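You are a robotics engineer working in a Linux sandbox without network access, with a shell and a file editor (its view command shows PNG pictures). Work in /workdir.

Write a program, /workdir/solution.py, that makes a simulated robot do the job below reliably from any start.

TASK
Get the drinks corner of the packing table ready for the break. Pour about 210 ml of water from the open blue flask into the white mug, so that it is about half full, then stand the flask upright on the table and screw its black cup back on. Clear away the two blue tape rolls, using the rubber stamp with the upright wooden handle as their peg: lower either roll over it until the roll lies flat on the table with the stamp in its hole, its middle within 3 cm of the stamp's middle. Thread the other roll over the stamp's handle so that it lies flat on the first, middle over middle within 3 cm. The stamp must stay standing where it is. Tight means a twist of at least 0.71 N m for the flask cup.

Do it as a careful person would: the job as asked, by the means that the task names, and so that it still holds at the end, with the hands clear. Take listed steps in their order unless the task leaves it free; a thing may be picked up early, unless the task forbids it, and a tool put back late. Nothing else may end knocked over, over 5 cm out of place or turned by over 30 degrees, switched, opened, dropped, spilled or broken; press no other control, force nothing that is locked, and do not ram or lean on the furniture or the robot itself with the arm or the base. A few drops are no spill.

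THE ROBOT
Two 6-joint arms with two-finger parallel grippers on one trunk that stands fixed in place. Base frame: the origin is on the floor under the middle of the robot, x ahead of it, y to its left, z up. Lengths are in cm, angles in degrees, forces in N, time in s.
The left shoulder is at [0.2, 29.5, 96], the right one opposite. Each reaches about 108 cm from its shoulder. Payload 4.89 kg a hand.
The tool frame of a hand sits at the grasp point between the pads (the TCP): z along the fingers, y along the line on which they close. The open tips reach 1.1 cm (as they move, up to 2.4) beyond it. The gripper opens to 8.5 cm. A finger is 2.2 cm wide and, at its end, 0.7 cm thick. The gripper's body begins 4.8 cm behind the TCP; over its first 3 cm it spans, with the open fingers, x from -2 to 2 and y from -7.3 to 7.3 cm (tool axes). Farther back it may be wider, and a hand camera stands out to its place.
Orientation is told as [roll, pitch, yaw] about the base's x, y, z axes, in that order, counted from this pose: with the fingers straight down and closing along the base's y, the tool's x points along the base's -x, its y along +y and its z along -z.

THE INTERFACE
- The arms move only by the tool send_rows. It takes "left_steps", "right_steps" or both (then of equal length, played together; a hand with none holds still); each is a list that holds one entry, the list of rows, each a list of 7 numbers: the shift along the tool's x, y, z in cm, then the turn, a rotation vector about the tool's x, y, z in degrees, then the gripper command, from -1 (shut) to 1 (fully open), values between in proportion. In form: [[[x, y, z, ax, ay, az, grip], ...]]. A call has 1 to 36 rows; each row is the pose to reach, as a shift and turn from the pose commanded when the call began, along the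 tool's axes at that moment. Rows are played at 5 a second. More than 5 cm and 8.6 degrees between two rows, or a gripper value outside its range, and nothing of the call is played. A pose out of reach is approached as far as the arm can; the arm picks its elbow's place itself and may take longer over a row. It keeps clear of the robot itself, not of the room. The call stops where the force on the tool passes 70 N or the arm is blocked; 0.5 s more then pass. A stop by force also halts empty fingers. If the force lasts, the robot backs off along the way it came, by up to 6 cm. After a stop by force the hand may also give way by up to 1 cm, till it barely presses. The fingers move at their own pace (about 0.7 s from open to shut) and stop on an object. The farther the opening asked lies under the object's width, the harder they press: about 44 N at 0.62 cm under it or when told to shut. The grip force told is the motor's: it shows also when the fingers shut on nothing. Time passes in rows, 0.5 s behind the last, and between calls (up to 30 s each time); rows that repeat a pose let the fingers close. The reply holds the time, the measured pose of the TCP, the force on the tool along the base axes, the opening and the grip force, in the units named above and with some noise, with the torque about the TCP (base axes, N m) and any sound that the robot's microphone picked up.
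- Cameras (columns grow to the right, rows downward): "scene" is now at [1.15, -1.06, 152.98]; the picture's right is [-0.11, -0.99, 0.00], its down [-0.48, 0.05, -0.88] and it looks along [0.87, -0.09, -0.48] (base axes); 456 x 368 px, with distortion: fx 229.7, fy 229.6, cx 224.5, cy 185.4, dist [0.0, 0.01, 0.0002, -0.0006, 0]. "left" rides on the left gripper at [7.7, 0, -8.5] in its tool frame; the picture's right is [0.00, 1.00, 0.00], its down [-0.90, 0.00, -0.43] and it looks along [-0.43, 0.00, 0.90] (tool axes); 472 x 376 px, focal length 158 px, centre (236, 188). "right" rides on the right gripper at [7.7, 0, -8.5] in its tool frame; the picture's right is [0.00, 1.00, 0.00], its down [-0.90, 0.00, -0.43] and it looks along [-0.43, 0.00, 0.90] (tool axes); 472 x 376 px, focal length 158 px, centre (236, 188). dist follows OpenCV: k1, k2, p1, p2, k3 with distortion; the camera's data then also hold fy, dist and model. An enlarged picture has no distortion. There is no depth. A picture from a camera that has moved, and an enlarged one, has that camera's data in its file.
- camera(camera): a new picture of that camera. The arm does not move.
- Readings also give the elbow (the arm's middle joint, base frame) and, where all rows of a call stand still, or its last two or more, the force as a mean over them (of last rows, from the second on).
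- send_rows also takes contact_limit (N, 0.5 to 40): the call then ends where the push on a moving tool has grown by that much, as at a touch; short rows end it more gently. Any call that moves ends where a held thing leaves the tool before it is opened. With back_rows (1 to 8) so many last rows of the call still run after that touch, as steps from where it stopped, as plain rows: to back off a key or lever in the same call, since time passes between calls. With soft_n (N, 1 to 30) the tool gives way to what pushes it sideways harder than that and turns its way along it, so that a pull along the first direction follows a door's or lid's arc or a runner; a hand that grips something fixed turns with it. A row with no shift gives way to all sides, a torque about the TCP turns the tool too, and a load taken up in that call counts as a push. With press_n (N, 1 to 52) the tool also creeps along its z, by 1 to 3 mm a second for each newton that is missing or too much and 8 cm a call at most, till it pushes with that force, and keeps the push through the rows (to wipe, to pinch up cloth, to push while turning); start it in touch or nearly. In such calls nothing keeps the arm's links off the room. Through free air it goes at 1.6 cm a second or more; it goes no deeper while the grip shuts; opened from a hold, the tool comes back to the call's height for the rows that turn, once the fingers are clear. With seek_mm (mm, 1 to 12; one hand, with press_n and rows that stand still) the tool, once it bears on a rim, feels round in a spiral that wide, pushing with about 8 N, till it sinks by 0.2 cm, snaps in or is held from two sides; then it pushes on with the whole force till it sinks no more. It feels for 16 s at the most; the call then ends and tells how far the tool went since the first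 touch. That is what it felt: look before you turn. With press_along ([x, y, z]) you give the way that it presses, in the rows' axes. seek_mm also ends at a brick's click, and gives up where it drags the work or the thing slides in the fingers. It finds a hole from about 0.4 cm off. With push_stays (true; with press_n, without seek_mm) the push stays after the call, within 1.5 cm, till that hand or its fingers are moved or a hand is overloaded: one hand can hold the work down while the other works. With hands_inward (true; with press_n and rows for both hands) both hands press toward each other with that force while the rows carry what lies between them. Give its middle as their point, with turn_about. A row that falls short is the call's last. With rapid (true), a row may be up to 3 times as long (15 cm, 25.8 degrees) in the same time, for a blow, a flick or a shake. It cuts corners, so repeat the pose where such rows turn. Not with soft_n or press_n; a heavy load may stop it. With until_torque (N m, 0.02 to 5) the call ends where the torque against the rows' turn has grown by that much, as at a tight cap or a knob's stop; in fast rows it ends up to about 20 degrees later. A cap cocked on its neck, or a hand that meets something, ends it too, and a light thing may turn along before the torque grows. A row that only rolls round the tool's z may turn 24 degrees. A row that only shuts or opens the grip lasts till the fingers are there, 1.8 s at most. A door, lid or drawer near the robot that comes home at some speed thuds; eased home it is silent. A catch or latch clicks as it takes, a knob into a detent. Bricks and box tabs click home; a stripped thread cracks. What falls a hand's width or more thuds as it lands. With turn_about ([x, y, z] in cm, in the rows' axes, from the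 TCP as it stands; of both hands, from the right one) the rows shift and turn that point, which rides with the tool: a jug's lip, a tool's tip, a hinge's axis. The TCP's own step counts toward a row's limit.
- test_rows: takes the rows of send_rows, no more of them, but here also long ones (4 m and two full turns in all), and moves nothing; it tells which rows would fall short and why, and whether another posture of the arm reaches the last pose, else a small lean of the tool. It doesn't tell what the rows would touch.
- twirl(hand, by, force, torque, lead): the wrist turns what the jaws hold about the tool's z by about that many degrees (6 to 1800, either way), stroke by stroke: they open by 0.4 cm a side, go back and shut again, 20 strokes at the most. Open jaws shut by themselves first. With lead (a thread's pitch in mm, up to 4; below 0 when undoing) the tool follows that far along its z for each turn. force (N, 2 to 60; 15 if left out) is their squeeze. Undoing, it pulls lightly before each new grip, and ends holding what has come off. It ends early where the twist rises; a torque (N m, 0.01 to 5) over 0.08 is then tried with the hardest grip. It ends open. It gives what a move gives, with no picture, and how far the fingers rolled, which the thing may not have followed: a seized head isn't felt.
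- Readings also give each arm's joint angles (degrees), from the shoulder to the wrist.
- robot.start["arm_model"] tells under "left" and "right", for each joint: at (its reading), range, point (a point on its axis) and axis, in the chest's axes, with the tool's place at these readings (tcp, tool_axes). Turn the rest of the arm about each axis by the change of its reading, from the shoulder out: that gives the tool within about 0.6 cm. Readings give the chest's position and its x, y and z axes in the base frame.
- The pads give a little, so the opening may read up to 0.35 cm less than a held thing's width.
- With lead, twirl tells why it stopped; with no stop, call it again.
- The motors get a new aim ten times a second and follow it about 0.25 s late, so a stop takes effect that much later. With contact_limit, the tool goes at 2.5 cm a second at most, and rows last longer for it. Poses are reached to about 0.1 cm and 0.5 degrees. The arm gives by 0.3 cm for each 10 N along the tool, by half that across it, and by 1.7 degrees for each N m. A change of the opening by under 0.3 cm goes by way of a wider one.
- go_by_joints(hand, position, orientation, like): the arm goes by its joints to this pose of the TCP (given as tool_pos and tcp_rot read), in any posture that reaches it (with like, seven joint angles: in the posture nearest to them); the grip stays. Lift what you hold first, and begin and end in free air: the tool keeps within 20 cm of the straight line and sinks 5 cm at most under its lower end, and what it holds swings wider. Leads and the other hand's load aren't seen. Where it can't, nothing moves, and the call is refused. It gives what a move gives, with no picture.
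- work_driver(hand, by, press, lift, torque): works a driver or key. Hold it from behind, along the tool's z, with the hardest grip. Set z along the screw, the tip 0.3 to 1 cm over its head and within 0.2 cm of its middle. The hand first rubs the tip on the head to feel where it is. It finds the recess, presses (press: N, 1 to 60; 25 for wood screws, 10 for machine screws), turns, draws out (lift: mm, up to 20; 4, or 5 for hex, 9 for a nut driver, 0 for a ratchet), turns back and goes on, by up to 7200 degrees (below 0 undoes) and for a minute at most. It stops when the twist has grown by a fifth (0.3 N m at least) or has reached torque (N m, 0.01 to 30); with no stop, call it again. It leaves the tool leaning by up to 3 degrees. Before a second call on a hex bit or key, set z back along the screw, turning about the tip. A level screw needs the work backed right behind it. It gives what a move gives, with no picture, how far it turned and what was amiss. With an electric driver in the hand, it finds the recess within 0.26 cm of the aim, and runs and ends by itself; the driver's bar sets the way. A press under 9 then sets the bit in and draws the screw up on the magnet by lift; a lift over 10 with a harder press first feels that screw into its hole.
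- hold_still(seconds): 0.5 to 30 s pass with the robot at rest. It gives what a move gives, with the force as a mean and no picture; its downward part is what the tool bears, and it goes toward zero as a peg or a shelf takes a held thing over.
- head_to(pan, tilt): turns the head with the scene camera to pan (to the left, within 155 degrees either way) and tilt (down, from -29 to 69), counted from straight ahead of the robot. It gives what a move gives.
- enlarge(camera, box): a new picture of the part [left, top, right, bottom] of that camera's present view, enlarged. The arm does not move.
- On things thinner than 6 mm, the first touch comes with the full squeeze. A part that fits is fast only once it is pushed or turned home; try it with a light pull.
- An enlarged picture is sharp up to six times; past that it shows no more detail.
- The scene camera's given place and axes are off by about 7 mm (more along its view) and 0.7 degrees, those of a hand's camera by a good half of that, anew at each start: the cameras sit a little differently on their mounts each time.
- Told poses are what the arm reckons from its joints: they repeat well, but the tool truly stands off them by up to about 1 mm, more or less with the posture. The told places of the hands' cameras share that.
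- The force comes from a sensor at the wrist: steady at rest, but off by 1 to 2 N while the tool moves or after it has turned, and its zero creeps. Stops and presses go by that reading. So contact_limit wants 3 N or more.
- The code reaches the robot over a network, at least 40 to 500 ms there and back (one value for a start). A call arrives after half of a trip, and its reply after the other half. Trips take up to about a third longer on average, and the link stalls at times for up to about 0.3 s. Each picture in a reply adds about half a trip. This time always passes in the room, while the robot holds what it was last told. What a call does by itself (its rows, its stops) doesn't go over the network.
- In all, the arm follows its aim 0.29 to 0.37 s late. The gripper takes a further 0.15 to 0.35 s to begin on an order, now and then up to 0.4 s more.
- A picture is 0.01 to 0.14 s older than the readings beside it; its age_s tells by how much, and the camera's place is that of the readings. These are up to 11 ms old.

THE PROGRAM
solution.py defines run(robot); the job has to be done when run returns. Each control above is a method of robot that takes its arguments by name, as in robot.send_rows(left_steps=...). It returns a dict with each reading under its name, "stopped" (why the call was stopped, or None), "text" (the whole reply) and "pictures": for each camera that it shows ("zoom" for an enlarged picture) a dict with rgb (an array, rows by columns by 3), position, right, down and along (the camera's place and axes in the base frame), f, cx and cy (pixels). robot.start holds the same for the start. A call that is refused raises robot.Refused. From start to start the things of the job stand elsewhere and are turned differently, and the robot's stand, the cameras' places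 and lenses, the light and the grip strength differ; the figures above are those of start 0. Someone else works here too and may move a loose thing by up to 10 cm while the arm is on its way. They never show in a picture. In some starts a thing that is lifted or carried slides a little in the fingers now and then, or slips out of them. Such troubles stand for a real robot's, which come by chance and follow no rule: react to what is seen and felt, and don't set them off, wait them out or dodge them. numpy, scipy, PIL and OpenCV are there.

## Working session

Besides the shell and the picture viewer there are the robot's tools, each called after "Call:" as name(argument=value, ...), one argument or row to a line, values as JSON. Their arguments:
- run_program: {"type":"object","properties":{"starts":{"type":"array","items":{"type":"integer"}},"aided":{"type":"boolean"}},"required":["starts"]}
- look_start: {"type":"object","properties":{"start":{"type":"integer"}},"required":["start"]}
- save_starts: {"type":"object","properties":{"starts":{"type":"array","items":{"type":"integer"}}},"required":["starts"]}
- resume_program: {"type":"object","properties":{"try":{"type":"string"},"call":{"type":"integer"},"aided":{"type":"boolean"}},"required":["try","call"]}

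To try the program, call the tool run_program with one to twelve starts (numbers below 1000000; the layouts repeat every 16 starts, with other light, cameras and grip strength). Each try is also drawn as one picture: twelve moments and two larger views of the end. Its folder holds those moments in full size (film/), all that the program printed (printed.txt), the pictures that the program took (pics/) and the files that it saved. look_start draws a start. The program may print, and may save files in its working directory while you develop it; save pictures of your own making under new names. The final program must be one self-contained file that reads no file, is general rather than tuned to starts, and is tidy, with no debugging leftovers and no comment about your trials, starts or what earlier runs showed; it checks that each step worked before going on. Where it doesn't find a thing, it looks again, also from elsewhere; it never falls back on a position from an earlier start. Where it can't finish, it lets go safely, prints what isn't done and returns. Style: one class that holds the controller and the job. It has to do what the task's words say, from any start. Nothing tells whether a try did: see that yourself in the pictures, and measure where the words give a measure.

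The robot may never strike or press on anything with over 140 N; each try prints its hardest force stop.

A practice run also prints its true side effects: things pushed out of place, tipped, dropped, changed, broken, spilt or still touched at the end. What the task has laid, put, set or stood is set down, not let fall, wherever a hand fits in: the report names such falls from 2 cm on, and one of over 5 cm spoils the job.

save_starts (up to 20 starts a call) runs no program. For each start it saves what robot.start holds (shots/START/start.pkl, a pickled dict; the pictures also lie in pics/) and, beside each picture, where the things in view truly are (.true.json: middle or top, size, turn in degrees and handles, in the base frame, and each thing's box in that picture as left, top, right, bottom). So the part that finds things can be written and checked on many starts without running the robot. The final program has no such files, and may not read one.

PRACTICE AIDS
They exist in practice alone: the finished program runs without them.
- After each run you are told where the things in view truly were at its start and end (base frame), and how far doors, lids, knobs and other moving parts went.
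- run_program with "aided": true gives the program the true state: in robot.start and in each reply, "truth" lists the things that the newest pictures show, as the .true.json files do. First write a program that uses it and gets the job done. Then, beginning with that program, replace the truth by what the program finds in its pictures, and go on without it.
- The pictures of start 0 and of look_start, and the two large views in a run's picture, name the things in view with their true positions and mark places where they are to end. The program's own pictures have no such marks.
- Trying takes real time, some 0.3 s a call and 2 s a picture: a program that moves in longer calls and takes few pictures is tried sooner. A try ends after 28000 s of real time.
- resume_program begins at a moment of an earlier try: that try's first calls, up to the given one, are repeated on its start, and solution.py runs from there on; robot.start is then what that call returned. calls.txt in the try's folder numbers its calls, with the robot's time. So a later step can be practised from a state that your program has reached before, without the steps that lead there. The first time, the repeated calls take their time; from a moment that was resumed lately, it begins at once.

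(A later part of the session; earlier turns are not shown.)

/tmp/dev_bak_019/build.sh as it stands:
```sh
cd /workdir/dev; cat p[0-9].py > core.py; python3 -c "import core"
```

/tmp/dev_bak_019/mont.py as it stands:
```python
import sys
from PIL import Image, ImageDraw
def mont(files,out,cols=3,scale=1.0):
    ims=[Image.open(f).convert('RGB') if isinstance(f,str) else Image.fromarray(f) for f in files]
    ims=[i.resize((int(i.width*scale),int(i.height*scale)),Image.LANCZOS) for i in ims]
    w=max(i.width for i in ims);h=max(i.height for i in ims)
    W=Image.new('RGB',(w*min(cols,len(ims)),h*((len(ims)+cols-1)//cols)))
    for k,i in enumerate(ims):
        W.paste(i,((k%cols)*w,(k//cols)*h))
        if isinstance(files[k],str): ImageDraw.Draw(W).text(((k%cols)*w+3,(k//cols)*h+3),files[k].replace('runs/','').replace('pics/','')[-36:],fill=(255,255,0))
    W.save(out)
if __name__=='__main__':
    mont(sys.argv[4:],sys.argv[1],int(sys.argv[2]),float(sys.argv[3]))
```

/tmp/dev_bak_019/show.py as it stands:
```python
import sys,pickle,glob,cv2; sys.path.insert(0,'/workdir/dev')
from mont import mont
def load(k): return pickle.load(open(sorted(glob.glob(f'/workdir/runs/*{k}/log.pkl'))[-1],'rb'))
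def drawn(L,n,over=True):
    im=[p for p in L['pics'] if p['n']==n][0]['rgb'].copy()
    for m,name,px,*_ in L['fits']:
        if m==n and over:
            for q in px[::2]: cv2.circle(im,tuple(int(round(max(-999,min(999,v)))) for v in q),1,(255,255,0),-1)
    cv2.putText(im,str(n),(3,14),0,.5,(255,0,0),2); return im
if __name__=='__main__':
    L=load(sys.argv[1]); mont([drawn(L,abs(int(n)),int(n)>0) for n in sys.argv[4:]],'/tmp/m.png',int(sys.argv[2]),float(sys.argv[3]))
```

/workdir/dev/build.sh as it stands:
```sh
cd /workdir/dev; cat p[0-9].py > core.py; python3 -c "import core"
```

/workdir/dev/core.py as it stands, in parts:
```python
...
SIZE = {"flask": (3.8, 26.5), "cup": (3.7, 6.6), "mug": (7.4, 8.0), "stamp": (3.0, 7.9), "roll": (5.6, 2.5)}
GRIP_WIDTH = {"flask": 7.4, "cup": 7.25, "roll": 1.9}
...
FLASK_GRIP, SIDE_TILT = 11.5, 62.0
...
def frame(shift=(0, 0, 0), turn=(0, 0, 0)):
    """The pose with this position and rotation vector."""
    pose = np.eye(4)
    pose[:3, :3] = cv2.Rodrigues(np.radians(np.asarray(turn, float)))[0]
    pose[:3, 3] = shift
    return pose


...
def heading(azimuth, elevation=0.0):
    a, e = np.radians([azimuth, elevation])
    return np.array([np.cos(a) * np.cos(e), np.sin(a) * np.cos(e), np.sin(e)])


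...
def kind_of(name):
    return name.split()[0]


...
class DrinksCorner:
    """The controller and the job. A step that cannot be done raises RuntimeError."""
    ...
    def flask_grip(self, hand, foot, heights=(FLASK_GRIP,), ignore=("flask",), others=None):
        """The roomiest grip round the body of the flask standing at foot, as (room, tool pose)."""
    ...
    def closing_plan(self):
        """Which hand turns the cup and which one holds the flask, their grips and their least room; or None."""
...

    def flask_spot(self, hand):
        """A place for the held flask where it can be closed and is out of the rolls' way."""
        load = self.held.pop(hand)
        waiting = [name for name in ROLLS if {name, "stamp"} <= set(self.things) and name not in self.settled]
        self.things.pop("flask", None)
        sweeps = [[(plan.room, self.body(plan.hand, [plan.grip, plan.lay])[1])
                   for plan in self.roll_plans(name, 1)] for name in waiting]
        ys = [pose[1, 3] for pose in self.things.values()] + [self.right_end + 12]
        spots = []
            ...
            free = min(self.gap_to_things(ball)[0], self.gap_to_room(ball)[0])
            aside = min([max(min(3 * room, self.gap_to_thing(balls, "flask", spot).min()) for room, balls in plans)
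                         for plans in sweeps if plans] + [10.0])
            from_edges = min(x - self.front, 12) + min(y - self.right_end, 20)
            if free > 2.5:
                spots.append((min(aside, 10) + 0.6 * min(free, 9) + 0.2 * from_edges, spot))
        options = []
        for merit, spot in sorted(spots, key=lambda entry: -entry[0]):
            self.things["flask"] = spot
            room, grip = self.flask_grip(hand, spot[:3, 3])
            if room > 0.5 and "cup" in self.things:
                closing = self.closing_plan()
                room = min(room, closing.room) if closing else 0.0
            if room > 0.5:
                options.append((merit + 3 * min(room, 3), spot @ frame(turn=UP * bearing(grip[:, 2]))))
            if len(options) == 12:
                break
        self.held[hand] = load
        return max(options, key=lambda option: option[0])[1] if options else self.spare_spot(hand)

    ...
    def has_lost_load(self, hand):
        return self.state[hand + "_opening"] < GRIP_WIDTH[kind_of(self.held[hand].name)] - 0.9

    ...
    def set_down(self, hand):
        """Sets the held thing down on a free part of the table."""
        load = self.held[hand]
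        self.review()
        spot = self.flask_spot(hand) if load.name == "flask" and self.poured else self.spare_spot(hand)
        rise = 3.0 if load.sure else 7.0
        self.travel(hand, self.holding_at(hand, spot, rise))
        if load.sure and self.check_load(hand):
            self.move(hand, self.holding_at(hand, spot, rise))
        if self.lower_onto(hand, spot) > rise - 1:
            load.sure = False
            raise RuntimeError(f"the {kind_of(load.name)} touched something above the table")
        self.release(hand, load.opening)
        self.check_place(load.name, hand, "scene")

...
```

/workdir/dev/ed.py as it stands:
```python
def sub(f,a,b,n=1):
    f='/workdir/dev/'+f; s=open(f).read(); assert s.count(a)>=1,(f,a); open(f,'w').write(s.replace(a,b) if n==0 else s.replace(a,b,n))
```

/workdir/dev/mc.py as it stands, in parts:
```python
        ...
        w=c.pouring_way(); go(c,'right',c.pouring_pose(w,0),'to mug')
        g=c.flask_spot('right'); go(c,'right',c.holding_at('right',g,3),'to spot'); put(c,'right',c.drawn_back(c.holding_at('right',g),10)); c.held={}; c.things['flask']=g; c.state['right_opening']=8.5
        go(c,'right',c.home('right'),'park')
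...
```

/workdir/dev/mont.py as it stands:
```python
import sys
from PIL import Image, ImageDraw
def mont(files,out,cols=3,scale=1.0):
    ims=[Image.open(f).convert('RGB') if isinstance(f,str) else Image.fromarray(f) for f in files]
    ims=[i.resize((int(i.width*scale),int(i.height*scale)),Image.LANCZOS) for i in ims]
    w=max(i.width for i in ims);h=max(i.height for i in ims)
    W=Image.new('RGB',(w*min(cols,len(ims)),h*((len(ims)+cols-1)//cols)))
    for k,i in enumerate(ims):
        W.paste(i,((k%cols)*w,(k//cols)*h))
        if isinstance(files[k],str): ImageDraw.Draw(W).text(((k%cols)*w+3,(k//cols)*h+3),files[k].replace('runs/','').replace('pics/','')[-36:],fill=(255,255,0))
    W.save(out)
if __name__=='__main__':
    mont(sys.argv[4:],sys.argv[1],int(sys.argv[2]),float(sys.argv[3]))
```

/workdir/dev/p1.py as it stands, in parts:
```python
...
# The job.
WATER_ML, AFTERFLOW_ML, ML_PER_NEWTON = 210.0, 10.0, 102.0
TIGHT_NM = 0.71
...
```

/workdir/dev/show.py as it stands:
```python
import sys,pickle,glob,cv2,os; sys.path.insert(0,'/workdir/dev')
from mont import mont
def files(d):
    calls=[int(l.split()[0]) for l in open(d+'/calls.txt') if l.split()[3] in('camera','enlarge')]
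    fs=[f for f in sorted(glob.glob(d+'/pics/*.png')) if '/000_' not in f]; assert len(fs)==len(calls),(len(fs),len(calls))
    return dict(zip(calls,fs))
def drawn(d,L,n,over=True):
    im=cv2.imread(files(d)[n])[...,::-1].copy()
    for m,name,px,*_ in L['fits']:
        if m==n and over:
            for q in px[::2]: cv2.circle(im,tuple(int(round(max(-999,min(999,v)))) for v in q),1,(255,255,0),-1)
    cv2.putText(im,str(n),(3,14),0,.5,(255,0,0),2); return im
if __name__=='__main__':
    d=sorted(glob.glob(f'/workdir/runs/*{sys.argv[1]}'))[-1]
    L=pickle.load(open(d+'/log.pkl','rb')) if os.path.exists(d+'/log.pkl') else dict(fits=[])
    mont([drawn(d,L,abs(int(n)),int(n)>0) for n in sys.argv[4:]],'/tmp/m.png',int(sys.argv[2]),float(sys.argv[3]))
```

```bash
cd /workdir; python3 dev/show.py 022_start59 3 1 104 109 141; cp /tmp/m.png /tmp/m1.png; python3 dev/show.py 022_start63 3 1 314 315 338; python3 -c "
import cv2,numpy as np; cv2.imwrite('/tmp/m.png',np.vstack([cv2.imread('/tmp/m1.png'),cv2.imread('/tmp/m.png')]))"
```

```text
(no output)
```

View /tmp/m.png

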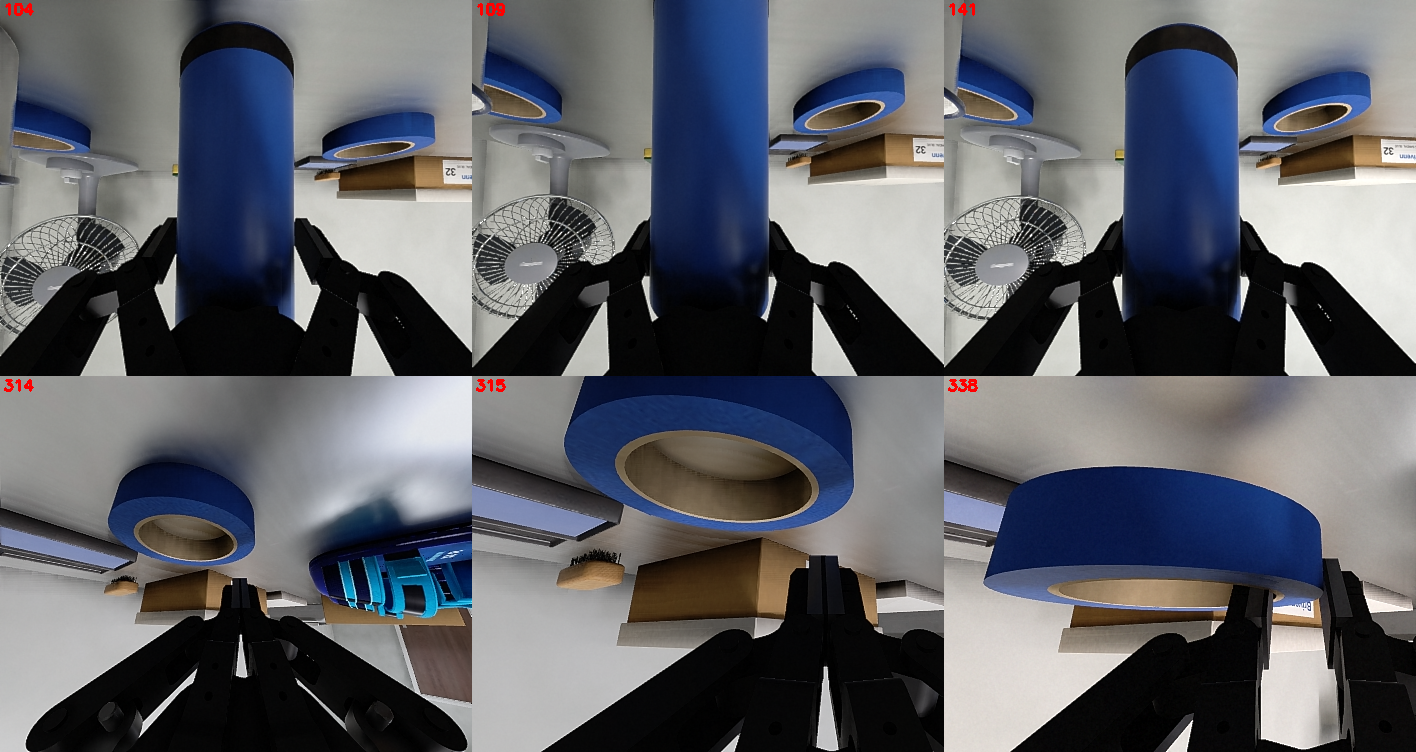

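```bash
cd /workdir/dev; python3 - <<'EOF'
from ed import sub
sub('p5.py','''    def flask_spot(self, hand):''','''    def room_to_close(self, spot):
        """The least room for closing the flask, should it come to stand a little off this spot."""
        plans = []
        for azimuth in range(0, 360, 90):
            self.things["flask"] = frame(0.8 * heading(azimuth)) @ spot
            plans.append(self.closing_plan())
        return min(plan.room if plan else 0.0 for plan in plans)

    def flask_spot(self, hand):''')
sub('p5.py','''            self.things["flask"] = spot
            room, grip = self.flask_grip(hand, spot[:3, 3])
            if room > 0.5 and "cup" in self.things:
                closing = self.closing_plan()
                room = min(room, closing.room) if closing else 0.0
''','''            room, grip = self.flask_grip(hand, spot[:3, 3])
            if room > 0.5 and "cup" in self.things:
                room = min(room, self.room_to_close(spot))
''')
sub('p5.py','''        self.held[hand] = load
''','''        self.held[hand], self.things["flask"] = load, load.origin
''')
sub('p6.py','''        return self.state[hand + "_opening"] < GRIP_WIDTH[kind_of(self.held[hand].name)] - 0.9''','''        return self.state[hand + "_opening"] < 1.0''')
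sub('p6.py','''        """Sets the held thing down on a free part of the table."""''','''        """Sets the held thing down on a free part of the table, from higher up if it may hang low in the fingers."""''')
sub('p6.py','''        rise = 3.0 if load.sure else 7.0''','''        rise = 3.0 if load.sure else max(7.0, SIZE[kind_of(load.name)][1] - FLASK_GRIP)''')
EOF
sed -i "s/c.held={}; c.things\['flask'\]=g; c.state\['right_opening'\]/c.held={}; c.things['flask']=frame(.4*heading(rng.uniform(0,360)))@g; c.state['right_opening']/" mc.py
cd ..; sh dev/build.sh; awk 'length>120' dev/core.py; cat dev/off.py; cd dev; (time python3 mc.py 1 none 3) 2>&1 | tail & python3 mc.py 2 roll 3 | tail; wait
```

```text
import sys,pickle,glob,json,time; sys.path.insert(0,'/workdir/dev')
from core import *
from mont import mont
TRUTH={int(k):v for k,v in json.load(open('/workdir/dev/truth.json')).items()}
def blank(s=0,things=False):
    c=DrinksCorner(SimpleNamespace(start=pickle.load(open(f'/workdir/shots/{s%16}/start.pkl','rb'))))
    if things:
        c.things={n:frame((*TRUTH[s%16][n],90)) for n in THINGS}; c.front=TRUTH[s%16]['table'][0]-33.8
    return c
def put(c,h,pose):
    c.state[h+'_tool_pos']=pose[:3,3]; c.state[h+'_tcp_rot']=Rotation.from_matrix(pose[:3,:3]@np.diag([-1.,1,-1])).as_euler('xyz',degrees=True)
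np.set_printoptions(precision=2,suppress=True,linewidth=200)
none {} of 48

real	6m50.601s
user	6m28.283s
sys	0m0.862s
roll {'shifted': 1} of 48
```

```bash
cd /workdir; cat > dev/t8.py <<'EOF'
import sys,pickle,glob,re,time; sys.path.insert(0,'/workdir/dev')
from core import *
class R: start=pickle.load(open('/workdir/shots/0/start.pkl','rb'))
for d in sorted(glob.glob('/workdir/runs/02[01]*')):
    c=DrinksCorner(R); L=pickle.load(open(d+'/log.pkl','rb'))
    n=int(next(re.match(r'\[(\d+)',l)[1] for l in open(d+'/out.txt') if '> flask_spot' in l))
    c.__dict__.update(pickle.loads(L['snaps'][n])); t=time.time(); g=c.flask_spot('right'); t=time.time()-t
    old=pickle.loads(L['snaps'][max(L['snaps'])])['things']['flask']; c.held={}
    print(d[-11:],g[:2,3].round(1),'was',old[:2,3].round(1),'room',round(c.room_to_close(g),1),'front',c.front,'end',getattr(c,'right_end',0),round(t,1),'s')
EOF
python3 dev/t8.py
```

```text
020_start32 [ 67.8 -14. ] was [ 67.8 -14. ] room 3.7 front 53.75 end -47.0 0.8 s
020_start33 [ 64. -19.] was [ 64.3 -19. ] room 3.0 front 53.5 end -52.0 1.4 s
020_start35 [ 71. -24.] was [ 71.2 -24. ] room 3.5 front 53.5 end -57.0 2.0 s
020_start37 [ 78.  -31.5] was [ 78.1 -28.1] room 3.0 front 53.5 end -47.0 1.7 s
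020_start38 [ 67.5 -28.8] was [ 67.5 -28.7] room 3.4 front 53.5 end -51.0 1.5 s
020_start40 [ 65.5 -27. ] was [ 65.4 -26.6] room 3.4 front 58.5 end -60.0 2.2 s
020_start41 [ 78. -33.] was [ 78.2 -29.6] room 3.7 front 53.5 end -52.0 1.2 s
020_start42 [ 67.8 -42.5] was [ 68.  -42.4] room 3.5 front 53.75 end -58.0 1.4 s
020_start43 [ 60.5 -35.5] was [ 60.4 -35.2] room 3.4 front 53.5 end -58.0 1.3 s
020_start44 [ 64. -19.] was [ 64.2 -18.9] room 3.0 front 53.5 end -52.0 0.8 s
020_start45 [ 60.5 -40. ] was [ 60.5 -39.7] room 3.4 front 53.5 end -52.0 1.3 s
020_start46 [ 78. -33.] was [ 77.9 -32.8] room 2.9 front 53.5 end -52.0 2.0 s
021_start47 [ 64.  -29.5] was [ 64.1 -29.4] room 3.4 front 53.5 end -52.0 0.8 s
021_start48 [ 67.5 -14. ] was [ 67.5 -14. ] room 3.7 front 53.5 end -47.0 1.1 s
021_start49 [ 64. -19.] was [ 64.1 -18.7] room 2.9 front 53.5 end -52.0 0.9 s
021_start50 [ 65.5 -27. ] was [ 65.6 -40.9] room 3.4 front 58.5 end -60.0 1.1 s
021_start51 [ 71. -24.] was [ 71.1 -23.9] room 3.5 front 53.5 end -57.0 1.1 s
021_start52 [ 65.5 -39. ] was [ 72.5 -39. ] room 3.1 front 58.5 end -51.0 1.4 s
021_start53 [ 78.  -31.5] was [ 78.1 -28. ] room 3.0 front 53.5 end -47.0 1.0 s
021_start54 [ 67.8 -28.9] was [ 67.9 -28.9] room 3.5 front 53.75 end -52.0 0.8 s
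021_start55 [ 64. -24.] was [ 60.5 -24. ] room 3.3 front 53.5 end -57.0 1.1 s
021_start56 [ 65.2 -27. ] was [ 65.3 -26.9] room 3.4 front 58.25 end -60.0 1.8 s
021_start57 [ 77.8 -33. ] was [ 77.7 -29.5] room 3.7 front 53.25 end -52.0 1.1 s
021_start58 [ 67.2 -41.5] was [ 71.  -41.6] room 3.5 front 53.25 end -57.0 1.1 s
```

```bash
cd /workdir/dev; python3 - <<'EOF'
from ed import sub
sub('p1.py','210.0, 10.0, 102.0','210.0, 6.0, 102.0')
EOF
cd ..; sh dev/build.sh; cp dev/core.py solution.py; md5sum solution.py
```

```text
3ca8ce69cd179877c21351b4cfc8181f  solution.py
```

Call:
run_program(
  starts=[71,72,73,74,85,1003,2012,3021,4030,5039,60002,700003],
)

```text
start 71: the program ran to its end; ended at 486 s after 373 calls; force stops 0; side effects: none; picture: runs/023_start71/film.png
truly, at the start (base frame, cm): vacuum flask middle [62.3, -10.4, 102.6], turned 156.0 degrees; enamel mug middle [69.9, -36.5, 94.0], turned 172.0 degrees; packing table top top [87.8, 38.0, 90.0], turned -90.0 degrees; masking tape middle [83.0, 8.7, 91.2], turned -170.0 degrees; masking tape middle [77.8, -14.8, 91.2], turned 70.0 degrees; flask cup middle [63.0, 5.0, 93.3], turned 180.0 degrees
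truly, at the end (base frame, cm): vacuum flask middle [64.2, -23.9, 102.6], turned 141.0 degrees; enamel mug middle [69.9, -36.5, 94.0], turned 172.0 degrees; packing table top top [87.8, 38.0, 90.0], turned -90.0 degrees; masking tape middle [88.4, 18.8, 91.2], turned -144.0 degrees; masking tape middle [88.5, 18.8, 93.7], turned 126.0 degrees; flask cup middle [64.2, -23.9, 113.2], turned 162.0 degrees
truly, parts that move: sandal strap turns from 0 (shut) to 125 (open) degrees: -0 at the start, -0 to -0 on the way, -0 at the end; sandal strap turns from 0 (shut) to 125 (open) degrees: -0 at the start, -0 to -0 on the way, -0 at the end; sandal strap turns from 0 (shut) to 125 (open) degrees: -0 at the start, -0 to -0 on the way, -0 at the end; desk fan vanes turns from 0 (shut) to 180 (open) degrees: 0 at the start, 0 to 0 on the way, 0 at the end; desk fan speed dial turns from 0 (shut) to 120 (open) degrees: 0 at the start, 0 to 0 on the way, 0 at the end; spray bottle trigger turns from 0 (shut) to 20 (open) degrees: -0 at the start, -0 to -0 on the way, -0 at the end
Done: about 216 ml are in the mug, the cup is on the flask with 1.05 N m, and both rolls lie round the stamp.

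start 72: the program ran to its end; ended at 583 s after 381 calls; force stops 0; side effects: none; picture: runs/023_start72/film.png
truly, at the start (base frame, cm): vacuum flask middle [74.2, -14.5, 102.6], turned -66.0 degrees; enamel mug middle [69.1, -40.2, 94.0], turned 136.0 degrees; packing table top top [92.8, 38.0, 90.0], turned -90.0 degrees; masking tape middle [91.0, 18.8, 91.2], turned -176.0 degrees; masking tape middle [89.1, -14.8, 91.2], turned -66.0 degrees; flask cup middle [68.0, 5.0, 93.3], turned 180.0 degrees
truly, at the end (base frame, cm): vacuum flask middle [65.5, -26.4, 102.6], turned -77.0 degrees; enamel mug middle [69.1, -40.2, 94.0], turned 136.0 degrees; packing table top top [92.8, 38.0, 90.0], turned -90.0 degrees; masking tape middle [88.5, 0.2, 91.2], turned -31.0 degrees; masking tape middle [88.6, 0.1, 93.7], turned 159.0 degrees; flask cup middle [65.5, -26.4, 113.2], turned 163.0 degrees
truly, parts that move: sandal strap turns from 0 (shut) to 125 (open) degrees: -0 at the start, -0 to -0 on the way, -0 at the end; sandal strap turns from 0 (shut) to 125 (open) degrees: -0 at the start, -0 to -0 on the way, -0 at the end; desk fan vanes turns from 0 (shut) to 180 (open) degrees: 0 at the start, 0 to 0 on the way, 0 at the end; desk fan speed dial turns from 0 (shut) to 120 (open) degrees: 0 at the start, 0 to 0 on the way, 0 at the end; sandal strap turns from 0 (shut) to 125 (open) degrees: -0 at the start, -0 to -0 on the way, -0 at the end
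While trying to lay the second roll on the first: the roll is no longer where it was.
Done: about 199 ml are in the mug, the cup is on the flask with 1.05 N m, and both rolls lie round the stamp.

start 73: the program ran to its end; ended at 568 s after 371 calls; force stops 0; side effects: none; picture: runs/023_start73/film.png
truly, at the start (base frame, cm): vacuum flask middle [78.9, 7.3, 102.6], turned 82.0 degrees; enamel mug middle [58.1, -37.5, 94.0], turned 77.0 degrees; packing table top top [87.8, 43.0, 90.0], turned -90.0 degrees; masking tape middle [85.2, 28.4, 91.2], turned 144.0 degrees; masking tape middle [90.1, -7.0, 91.2], turned 78.0 degrees
truly, at the end (base frame, cm): vacuum flask middle [78.3, -31.9, 102.6], turned 54.0 degrees; enamel mug middle [58.1, -37.5, 94.0], turned 77.0 degrees; packing table top top [87.8, 43.0, 90.0], turned -90.0 degrees; masking tape middle [76.4, 16.5, 91.2], turned 106.0 degrees; masking tape middle [76.4, 16.5, 93.7], turned 62.0 degrees
truly, parts that move: sandal strap turns from 0 (shut) to 125 (open) degrees: -0 at the start, -0 to -0 on the way, -0 at the end; sandal strap turns from 0 (shut) to 125 (open) degrees: -0 at the start, -0 to -0 on the way, -0 at the end; spray bottle trigger turns from 0 (shut) to 20 (open) degrees: -0 at the start, -0 to -0 on the way, -0 at the end; desk fan vanes turns from 0 (shut) to 180 (open) degrees: 0 at the start, 0 to 0 on the way, 0 at the end; desk fan speed dial turns from 0 (shut) to 120 (open) degrees: 0 at the start, 0 to 0 on the way, 0 at the end; sandal strap turns from 0 (shut) to 125 (open) degrees: -0 at the start, -0 to -0 on the way, -0 at the end
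Done: about 218 ml are in the mug, the cup is on the flask with 1.04 N m, and both rolls lie round the stamp.

start 74: the program ran to its end; ended at 441 s after 362 calls; force stops 0; side effects: none; picture: runs/023_start74/film.png
truly, at the start (base frame, cm): vacuum flask middle [73.3, -6.3, 102.6], turned -37.0 degrees; enamel mug middle [72.6, -22.1, 94.0], turned -9.0 degrees; packing table top top [87.8, 38.0, 90.0], turned -90.0 degrees; masking tape middle [93.1, 0.3, 91.2], turned 156.0 degrees; masking tape middle [94.5, -15.7, 91.2], turned 111.0 degrees; flask cup middle [63.0, 5.0, 93.3], turned 180.0 degrees
truly, at the end (base frame, cm): vacuum flask middle [67.7, -41.4, 102.6], turned -42.0 degrees; enamel mug middle [72.6, -22.1, 94.0], turned -9.0 degrees; packing table top top [87.8, 38.0, 90.0], turned -90.0 degrees; masking tape middle [76.8, 17.4, 91.2], turned 170.0 degrees; masking tape middle [76.8, 16.9, 93.7], turned 166.0 degrees; flask cup middle [67.7, -41.4, 113.2], turned 151.0 degrees
truly, parts that move: sandal strap turns from 0 (shut) to 125 (open) degrees: -0 at the start, -0 to -0 on the way, -0 at the end; sandal strap turns from 0 (shut) to 125 (open) degrees: -0 at the start, -0 to -0 on the way, -0 at the end; sandal strap turns from 0 (shut) to 125 (open) degrees: -0 at the start, -0 to -0 on the way, -0 at the end; desk fan vanes turns from 0 (shut) to 180 (open) degrees: 0 at the start, 0 to 0 on the way, 0 at the end; desk fan speed dial turns from 0 (shut) to 120 (open) degrees: 0 at the start, 0 to 0 on the way, 0 at the end; spray bottle trigger turns from 0 (shut) to 20 (open) degrees: -0 at the start, -0 to -0 on the way, -0 at the end
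Done: about 211 ml are in the mug, the cup is on the flask with 1.01 N m, and both rolls lie round the stamp.

start 85: the program ran to its end; ended at 498 s after 377 calls; force stops 0; side effects: none; picture: runs/023_start85/film.png
truly, at the start (base frame, cm): vacuum flask middle [67.9, 0.3, 102.6], turned -177.0 degrees; enamel mug middle [59.7, -27.2, 94.0], turned 102.0 degrees; packing table top top [87.8, 48.0, 90.0], turned -90.0 degrees; masking tape middle [84.5, 15.7, 91.2], turned 14.0 degrees; masking tape middle [83.5, -0.3, 91.2], turned 176.0 degrees; flask cup middle [63.0, 15.0, 93.3], turned 180.0 degrees; rubber stamp middle [60.8, 36.1, 93.9], turned 180.0 degrees
truly, at the end (base frame, cm): vacuum flask middle [74.6, -21.3, 102.6], turned 130.0 degrees; enamel mug middle [59.7, -27.2, 94.0], turned 102.0 degrees; packing table top top [87.8, 48.0, 90.0], turned -90.0 degrees; masking tape middle [60.4, 35.8, 91.2], turned -27.0 degrees; masking tape middle [60.6, 35.8, 93.7], turned -152.0 degrees
truly, parts that move: sandal strap turns from 0 (shut) to 125 (open) degrees: -0 at the start, -0 to -0 on the way, -0 at the end; sandal strap turns from 0 (shut) to 125 (open) degrees: -0 at the start, -0 to -0 on the way, -0 at the end; spray bottle trigger turns from 0 (shut) to 20 (open) degrees: -0 at the start, -0 to -0 on the way, -0 at the end; desk fan vanes turns from 0 (shut) to 180 (open) degrees: 0 at the start, 0 to 0 on the way, 0 at the end; desk fan speed dial turns from 0 (shut) to 120 (open) degrees: 0 at the start, 0 to 0 on the way, 0 at the end; sandal strap turns from 0 (shut) to 125 (open) degrees: -0 at the start, -0 to -0 on the way, -0 at the end
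While trying to lay the first roll round the stamp: the roll is no longer where it was.
Done: about 216 ml are in the mug, the cup is on the flask with 1.10 N m, and both rolls lie round the stamp.

start 1003: the program ran to its end; ended at 438 s after 367 calls; force stops 0; side effects: none; picture: runs/023_start1003/film.png
truly, at the start (base frame, cm): vacuum flask middle [75.9, -5.2, 102.6], turned -52.0 degrees; enamel mug middle [70.2, -21.0, 94.0], turned -177.0 degrees; packing table top top [87.8, 38.0, 90.0], turned -90.0 degrees; masking tape middle [85.1, 13.5, 91.2], turned -180.0 degrees; masking tape middle [84.2, -29.0, 91.2], turned 96.0 degrees; flask cup middle [63.0, 5.0, 93.3], turned 180.0 degrees
truly, at the end (base frame, cm): vacuum flask middle [60.7, -35.0, 102.6], turned -81.0 degrees; enamel mug middle [70.2, -21.0, 94.0], turned -177.0 degrees; packing table top top [87.8, 38.0, 90.0], turned -90.0 degrees; masking tape middle [70.4, 26.5, 91.2], turned -179.0 degrees; masking tape middle [70.5, 26.5, 93.7], turned 38.0 degrees; flask cup middle [60.7, -35.0, 113.2], turned 148.0 degrees
truly, parts that move: sandal strap turns from 0 (shut) to 125 (open) degrees: -0 at the start, -0 to -0 on the way, -0 at the end; sandal strap turns from 0 (shut) to 125 (open) degrees: -0 at the start, -0 to -0 on the way, -0 at the end; sandal strap turns from 0 (shut) to 125 (open) degrees: -0 at the start, -0 to -0 on the way, -0 at the end; desk fan vanes turns from 0 (shut) to 180 (open) degrees: 0 at the start, 0 to 0 on the way, 0 at the end; desk fan speed dial turns from 0 (shut) to 120 (open) degrees: 0 at the start, 0 to 0 on the way, 0 at the end; spray bottle trigger turns from 0 (shut) to 20 (open) degrees: -0 at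 the start, -0 to -0 on the way, -0 at the end
Done: about 208 ml are in the mug, the cup is on the flask with 1.12 N m, and both rolls lie round the stamp.

start 2012: the program ran to its end; ended at 580 s after 391 calls; force stops 0; side effects: none; picture: runs/023_start2012/film.png
truly, at the start (base frame, cm): vacuum flask middle [65.0, -6.3, 102.6], turned -131.0 degrees; enamel mug middle [79.0, -32.4, 94.0], turned -109.0 degrees; packing table top top [87.8, 43.0, 90.0], turned -90.0 degrees; masking tape middle [89.3, 27.5, 91.2], turned 177.0 degrees; masking tape middle [96.7, -11.1, 91.2], turned -12.0 degrees; flask cup middle [63.0, 10.0, 93.3], turned 180.0 degrees
truly, at the end (base frame, cm): vacuum flask middle [60.6, -21.4, 102.6], turned -147.0 degrees; enamel mug middle [79.0, -32.4, 94.0], turned -109.0 degrees; packing table top top [87.8, 43.0, 90.0], turned -90.0 degrees; masking tape middle [78.8, 31.2, 91.2], turned 131.0 degrees; masking tape middle [78.8, 31.2, 93.7], turned 24.0 degrees; flask cup middle [60.6, -21.4, 113.2], turned 165.0 degrees
truly, parts that move: sandal strap turns from 0 (shut) to 125 (open) degrees: -0 at the start, -0 to -0 on the way, -0 at the end; sandal strap turns from 0 (shut) to 125 (open) degrees: -0 at the start, -0 to -0 on the way, -0 at the end; spray bottle trigger turns from 0 (shut) to 20 (open) degrees: -0 at the start, -0 to -0 on the way, -0 at the end; desk fan vanes turns from 0 (shut) to 180 (open) degrees: 0 at the start, 0 to 0 on the way, 0 at the end; desk fan speed dial turns from 0 (shut) to 120 (open) degrees: 0 at the start, 0 to 0 on the way, 0 at the end; sandal strap turns from 0 (shut) to 125 (open) degrees: -0 at the start, -0 to -0 on the way, -0 at the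 end
Done: about 212 ml are in the mug, the cup is on the flask with 1.13 N m, and both rolls lie round the stamp.

start 3021: the program ran to its end; ended at 459 s after 365 calls; force stops 0; side effects: none; picture: runs/023_start3021/film.png
truly, at the start (base frame, cm): vacuum flask middle [58.5, 21.1, 102.6], turned -58.0 degrees; enamel mug middle [66.2, -26.0, 94.0], turned 173.0 degrees; packing table top top [87.8, 43.0, 90.0], turned -90.0 degrees; masking tape middle [82.1, 11.0, 91.2], turned 53.0 degrees; masking tape middle [90.1, -10.8, 91.2], turned 21.0 degrees
truly, at the end (base frame, cm): vacuum flask middle [60.6, -39.0, 102.6], turned -84.0 degrees; enamel mug middle [66.2, -26.0, 94.0], turned 173.0 degrees; packing table top top [87.8, 43.0, 90.0], turned -90.0 degrees; masking tape middle [87.5, 22.2, 91.2], turned 76.0 degrees; masking tape middle [87.6, 22.2, 93.7], turned 58.0 degrees; flask cup middle [60.6, -39.0, 113.2], turned 147.0 degrees
truly, parts that move: sandal strap turns from 0 (shut) to 125 (open) degrees: -0 at the start, -0 to -0 on the way, -0 at the end; sandal strap turns from 0 (shut) to 125 (open) degrees: -0 at the start, -0 to -0 on the way, -0 at the end; spray bottle trigger turns from 0 (shut) to 20 (open) degrees: -0 at the start, -0 to -0 on the way, -0 at the end; desk fan vanes turns from 0 (shut) to 180 (open) degrees: 0 at the start, 0 to 0 on the way, 0 at the end; desk fan speed dial turns from 0 (shut) to 120 (open) degrees: 0 at the start, 0 to 0 on the way, 0 at the end; sandal strap turns from 0 (shut) to 125 (open) degrees: -0 at the start, -0 to -0 on the way, -0 at the end
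Done: about 221 ml are in the mug, the cup is on the flask with 1.06 N m, and both rolls lie round the stamp.

start 4030: the program ran to its end; ended at 491 s after 367 calls; force stops 0; side effects: none; picture: runs/023_start4030/film.png
truly, at the start (base frame, cm): vacuum flask middle [67.7, -2.4, 102.6], turned 28.0 degrees; enamel mug middle [63.4, -29.8, 94.0], turned 4.0 degrees; packing table top top [87.8, 43.0, 90.0], turned -90.0 degrees; masking tape middle [84.5, 11.4, 91.2], turned -8.0 degrees; masking tape middle [82.6, -7.2, 91.2], turned -28.0 degrees; flask cup middle [63.0, 10.0, 93.3], turned 180.0 degrees
truly, at the end (base frame, cm): vacuum flask middle [78.2, -33.2, 102.6], turned 57.0 degrees; enamel mug middle [63.4, -29.8, 94.0], turned 4.0 degrees; packing table top top [87.8, 43.0, 90.0], turned -90.0 degrees; masking tape middle [81.7, 32.9, 91.2], turned 38.0 degrees; masking tape middle [81.7, 32.9, 93.7], turned 3.0 degrees
truly, parts that move: sandal strap turns from 0 (shut) to 125 (open) degrees: -0 at the start, -0 to -0 on the way, -0 at the end; sandal strap turns from 0 (shut) to 125 (open) degrees: -0 at the start, -0 to -0 on the way, -0 at the end; desk fan vanes turns from 0 (shut) to 180 (open) degrees: 0 at the start, 0 to 0 on the way, 0 at the end; desk fan speed dial turns from 0 (shut) to 120 (open) degrees: 0 at the start, 0 to 0 on the way, 0 at the end; sandal strap turns from 0 (shut) to 125 (open) degrees: -0 at the start, -0 to -0 on the way, -0 at the end; spray bottle trigger turns from 0 (shut) to 20 (open) degrees: -0 at the start, -0 to -0 on the way, -0 at the end
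Done: about 210 ml are in the mug, the cup is on the flask with 1.01 N m, and both rolls lie round the stamp.

start 5039: the program ran to its end; ended at 455 s after 372 calls; force stops 0; side effects: none; picture: runs/023_start5039/film.png
truly, at the start (base frame, cm): vacuum flask middle [67.3, -7.9, 102.6], turned -61.0 degrees; enamel mug middle [84.0, -25.1, 94.0], turned 173.0 degrees; packing table top top [87.8, 43.0, 90.0], turned -90.0 degrees; masking tape middle [86.2, 27.0, 91.2], turned 82.0 degrees; masking tape middle [87.0, -6.5, 91.2], turned 173.0 degrees
truly, at the end (base frame, cm): vacuum flask middle [64.1, -28.5, 102.6], turned -78.0 degrees; enamel mug middle [84.0, -25.1, 94.0], turned 173.0 degrees; packing table top top [87.8, 43.0, 90.0], turned -90.0 degrees; masking tape middle [64.5, 25.9, 91.2], turned 29.0 degrees; masking tape middle [64.6, 25.4, 93.7], turned -154.0 degrees; flask cup middle [64.1, -28.5, 113.2], turned 158.0 degrees
truly, parts that move: sandal strap turns from 0 (shut) to 125 (open) degrees: -0 at the start, -0 to -0 on the way, -0 at the end; sandal strap turns from 0 (shut) to 125 (open) degrees: -0 at the start, -0 to -0 on the way, -0 at the end; spray bottle trigger turns from 0 (shut) to 20 (open) degrees: -0 at the start, -0 to -0 on the way, -0 at the end; desk fan vanes turns from 0 (shut) to 180 (open) degrees: 0 at the start, 0 to 0 on the way, 0 at the end; desk fan speed dial turns from 0 (shut) to 120 (open) degrees: 0 at the start, 0 to 0 on the way, 0 at the end; sandal strap turns from 0 (shut) to 125 (open) degrees: -0 at the start, -0 to -0 on the way, -0 at the end
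Done: about 212 ml are in the mug, the cup is on the flask with 1.13 N m, and both rolls lie round the stamp.

start 60002: the program ran to its end; ended at 426 s after 386 calls; force stops 0; side effects: none; picture: runs/023_start60002/film.png
truly, at the start (base frame, cm): vacuum flask middle [79.2, -18.8, 102.6], turned -73.0 degrees; enamel mug middle [85.1, -34.3, 94.0], turned 37.0 degrees; packing table top top [92.8, 38.0, 90.0], turned -90.0 degrees; masking tape middle [89.3, 6.3, 91.2], turned 91.0 degrees; masking tape middle [95.5, -13.2, 91.2], turned -75.0 degrees; flask cup middle [68.0, 5.0, 93.3], turned 180.0 degrees
truly, at the end (base frame, cm): vacuum flask middle [65.5, -26.8, 102.6], turned -79.0 degrees; enamel mug middle [85.1, -34.3, 94.0], turned 37.0 degrees; packing table top top [92.8, 38.0, 90.0], turned -90.0 degrees; masking tape middle [67.8, 24.4, 91.2], turned 79.0 degrees; masking tape middle [67.8, 24.0, 93.7], turned -32.0 degrees; flask cup middle [65.5, -26.8, 113.2], turned 164.0 degrees
truly, parts that move: sandal strap turns from 0 (shut) to 125 (open) degrees: -0 at the start, -0 to -0 on the way, -0 at the end; sandal strap turns from 0 (shut) to 125 (open) degrees: -0 at the start, -0 to -0 on the way, -0 at the end; desk fan vanes turns from 0 (shut) to 180 (open) degrees: 0 at the start, 0 to 0 on the way, 0 at the end; desk fan speed dial turns from 0 (shut) to 120 (open) degrees: 0 at the start, 0 to 0 on the way, 0 at the end; sandal strap turns from 0 (shut) to 125 (open) degrees: -0 at the start, -0 to -0 on the way, -0 at the end; spray bottle trigger turns from 0 (shut) to 20 (open) degrees: -0 at the start, -0 to -0 on the way, -0 at the end
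Done: about 211 ml are in the mug, the cup is on the flask with 1.13 N m, and both rolls lie round the stamp.

start 700003: the program ran to its end; ended at 513 s after 372 calls; force stops 0; side effects: none; picture: runs/023_start700003/film.png
truly, at the start (base frame, cm): vacuum flask middle [57.8, -9.0, 102.6], turned 8.0 degrees; enamel mug middle [64.3, -42.6, 94.0], turned -82.0 degrees; packing table top top [87.8, 38.0, 90.0], turned -90.0 degrees; masking tape middle [89.1, 24.3, 91.2], turned -4.0 degrees; masking tape middle [85.9, -15.6, 91.2], turned 70.0 degrees; flask cup middle [63.0, 5.0, 93.3], turned -180.0 degrees
truly, at the end (base frame, cm): vacuum flask middle [70.8, -23.8, 102.6], turned -18.0 degrees; enamel mug middle [64.3, -42.6, 94.0], turned -82.0 degrees; packing table top top [87.8, 38.0, 90.0], turned -90.0 degrees; masking tape middle [76.3, 16.9, 91.2], turned -48.0 degrees; masking tape middle [76.4, 17.5, 93.7], turned 81.0 degrees
truly, parts that move: sandal strap turns from 0 (shut) to 125 (open) degrees: -0 at the start, -0 to -0 on the way, -0 at the end; sandal strap turns from 0 (shut) to 125 (open) degrees: -0 at the start, -0 to -0 on the way, -0 at the end; sandal strap turns from 0 (shut) to 125 (open) degrees: -0 at the start, -0 to -0 on the way, -0 at the end; desk fan vanes turns from 0 (shut) to 180 (open) degrees: 0 at the start, 0 to 0 on the way, 0 at the end; desk fan speed dial turns from 0 (shut) to 120 (open) degrees: 0 at the start, 0 to 0 on the way, 0 at the end; spray bottle trigger turns from 0 (shut) to 20 (open) degrees: -0 at the start, -0 to -0 on the way, -0 at the end
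Done: about 219 ml are in the mug, the cup is on the flask with 1.15 N m, and both rolls lie round the stamp.
```

```bash
cd /workdir; cat > dev/ends.py <<'EOF'
import sys,glob,json,cv2,numpy as np
sys.path.insert(0,'/workdir/dev'); from show import files
T=json.load(open('/workdir/dev/truth.json')); rows=[]
for d in sorted(glob.glob(f'/workdir/runs/{sys.argv[1]}*')):
    s=int(d.split('start')[1]); t=T[str(s%16)]; F=files(d); J={n:json.load(open(f[:-3]+'json')) for n,f in F.items()}
    def px(j,p): v=np.array(p)-j['position']; z=v@j['along']; return np.array([v@j['right']/z*j['f']+j['cx'],v@j['down']/z*j['f']+j['cy']])
    Z=[n for n in F if 'zoom' in F[n]]
    mug=[n for n in Z if J[n]['position'][0]<10 and J[n]['f']>1000 and np.linalg.norm(px(J[n],(*t['mug'],94))-(228,184))<40][-1]
    cup=[n for n in Z if J[n]['position'][0]>30 and J[n]['position'][2]>125][-1]
    ims=[cv2.imread(F[mug]),cv2.imread(F[cup]),cv2.imread(F[Z[-1]]),cv2.imread([f for f in F.values() if 'scene' in f][-1])[90:230,215:390]]
    ims=[cv2.resize(i,(236,188),interpolation=cv2.INTER_AREA if k<3 else cv2.INTER_CUBIC) for k,i in enumerate(ims)]; cv2.putText(ims[0],str(s),(3,16),0,.6,(0,0,255),2); rows.append(np.hstack(ims)); print(s,'stamp',t['stamp'])
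cv2.imwrite('/tmp/m.png',np.vstack([np.hstack(rows[i:i+2]) for i in range(0,len(rows),2)]))
EOF
python3 dev/ends.py 023
```

```text
1003 stamp [70.7, 26.8]
2012 stamp [78.9, 31.4]
3021 stamp [87.7, 22.5]
4030 stamp [81.7, 33.1]
5039 stamp [64.8, 25.7]
60002 stamp [67.9, 24.3]
700003 stamp [76.6, 17.2]
71 stamp [88.6, 19.1]
72 stamp [88.7, 0.4]
73 stamp [76.6, 16.2]
74 stamp [76.9, 17.2]
85 stamp [60.8, 36.1]
```

View /tmp/m.png

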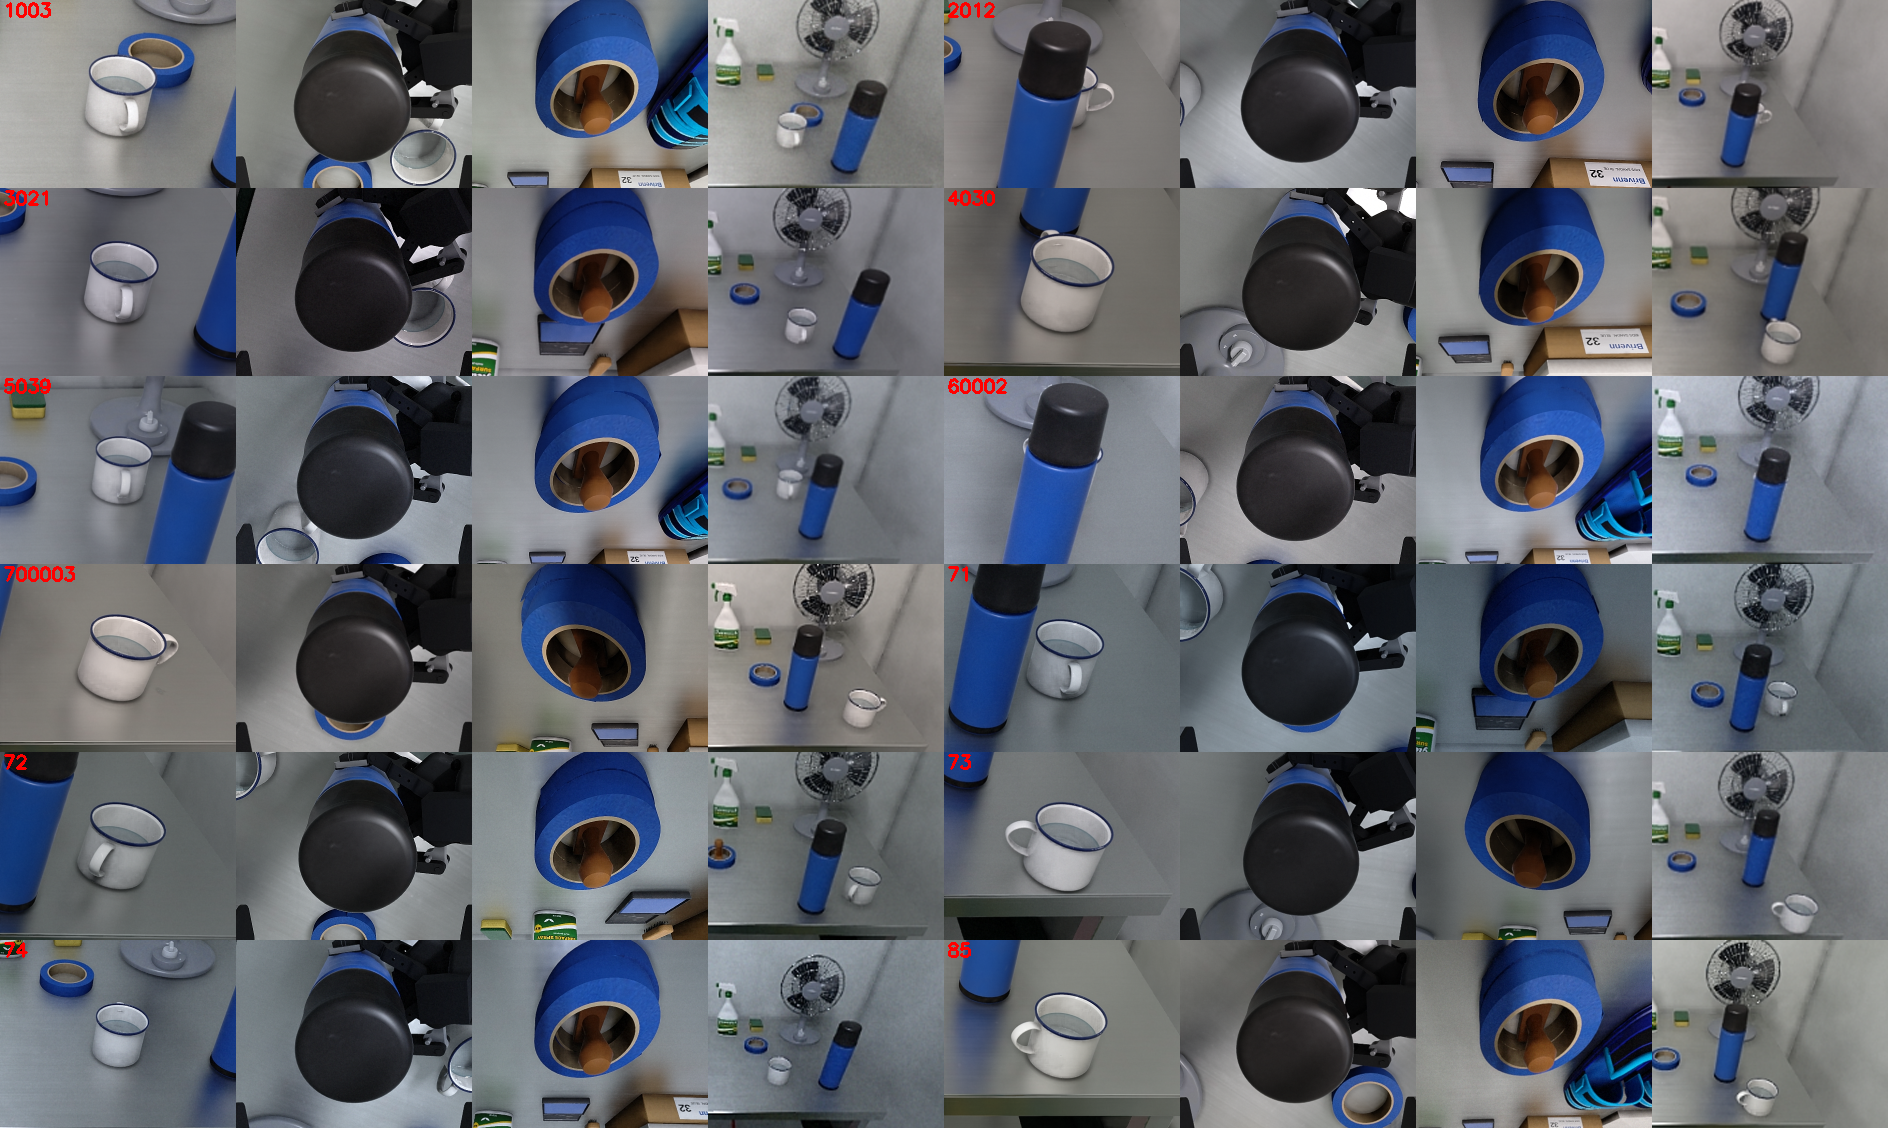

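```bash
cd /workdir; cat > /tmp/v.py <<'EOF'
import sys,glob,json,cv2,numpy as np
sys.path.insert(0,'/workdir/dev'); from show import files
T=json.load(open('/workdir/dev/truth.json')); out=[]
for s in (700003,2012,60002):
    d=f'/workdir/runs/023_start{s}'; t=T[str(s%16)]; F=files(d); J={n:json.load(open(f[:-3]+'json')) for n,f in F.items()}
    def px(j,p): v=np.array(p)-j['position']; z=v@j['along']; return np.array([v@j['right']/z*j['f']+j['cx'],v@j['down']/z*j['f']+j['cy']])
    M=[n for n in F if 'zoom' in F[n] and J[n]['position'][0]<10 and J[n]['f']>1000 and np.linalg.norm(px(J[n],(*t['mug'],95))-(228,184))<50]
    R=[n for n in M if 110<n<215 and 'scene' in F.get(n-1,'')]
    for n in ([M[0],R[-3],R[-1],M[-1]] if s==700003 else [R[-1]]):
        im=cv2.imread(F[n]); cv2.putText(im,f'{s} {n}',(3,16),0,.6,(0,0,255),2); out.append(im)
cv2.imwrite('/tmp/m.png',np.vstack([np.hstack(out[:3]),np.hstack(out[3:])]))
EOF
python3 /tmp/v.py
```

```text
(no output)
```

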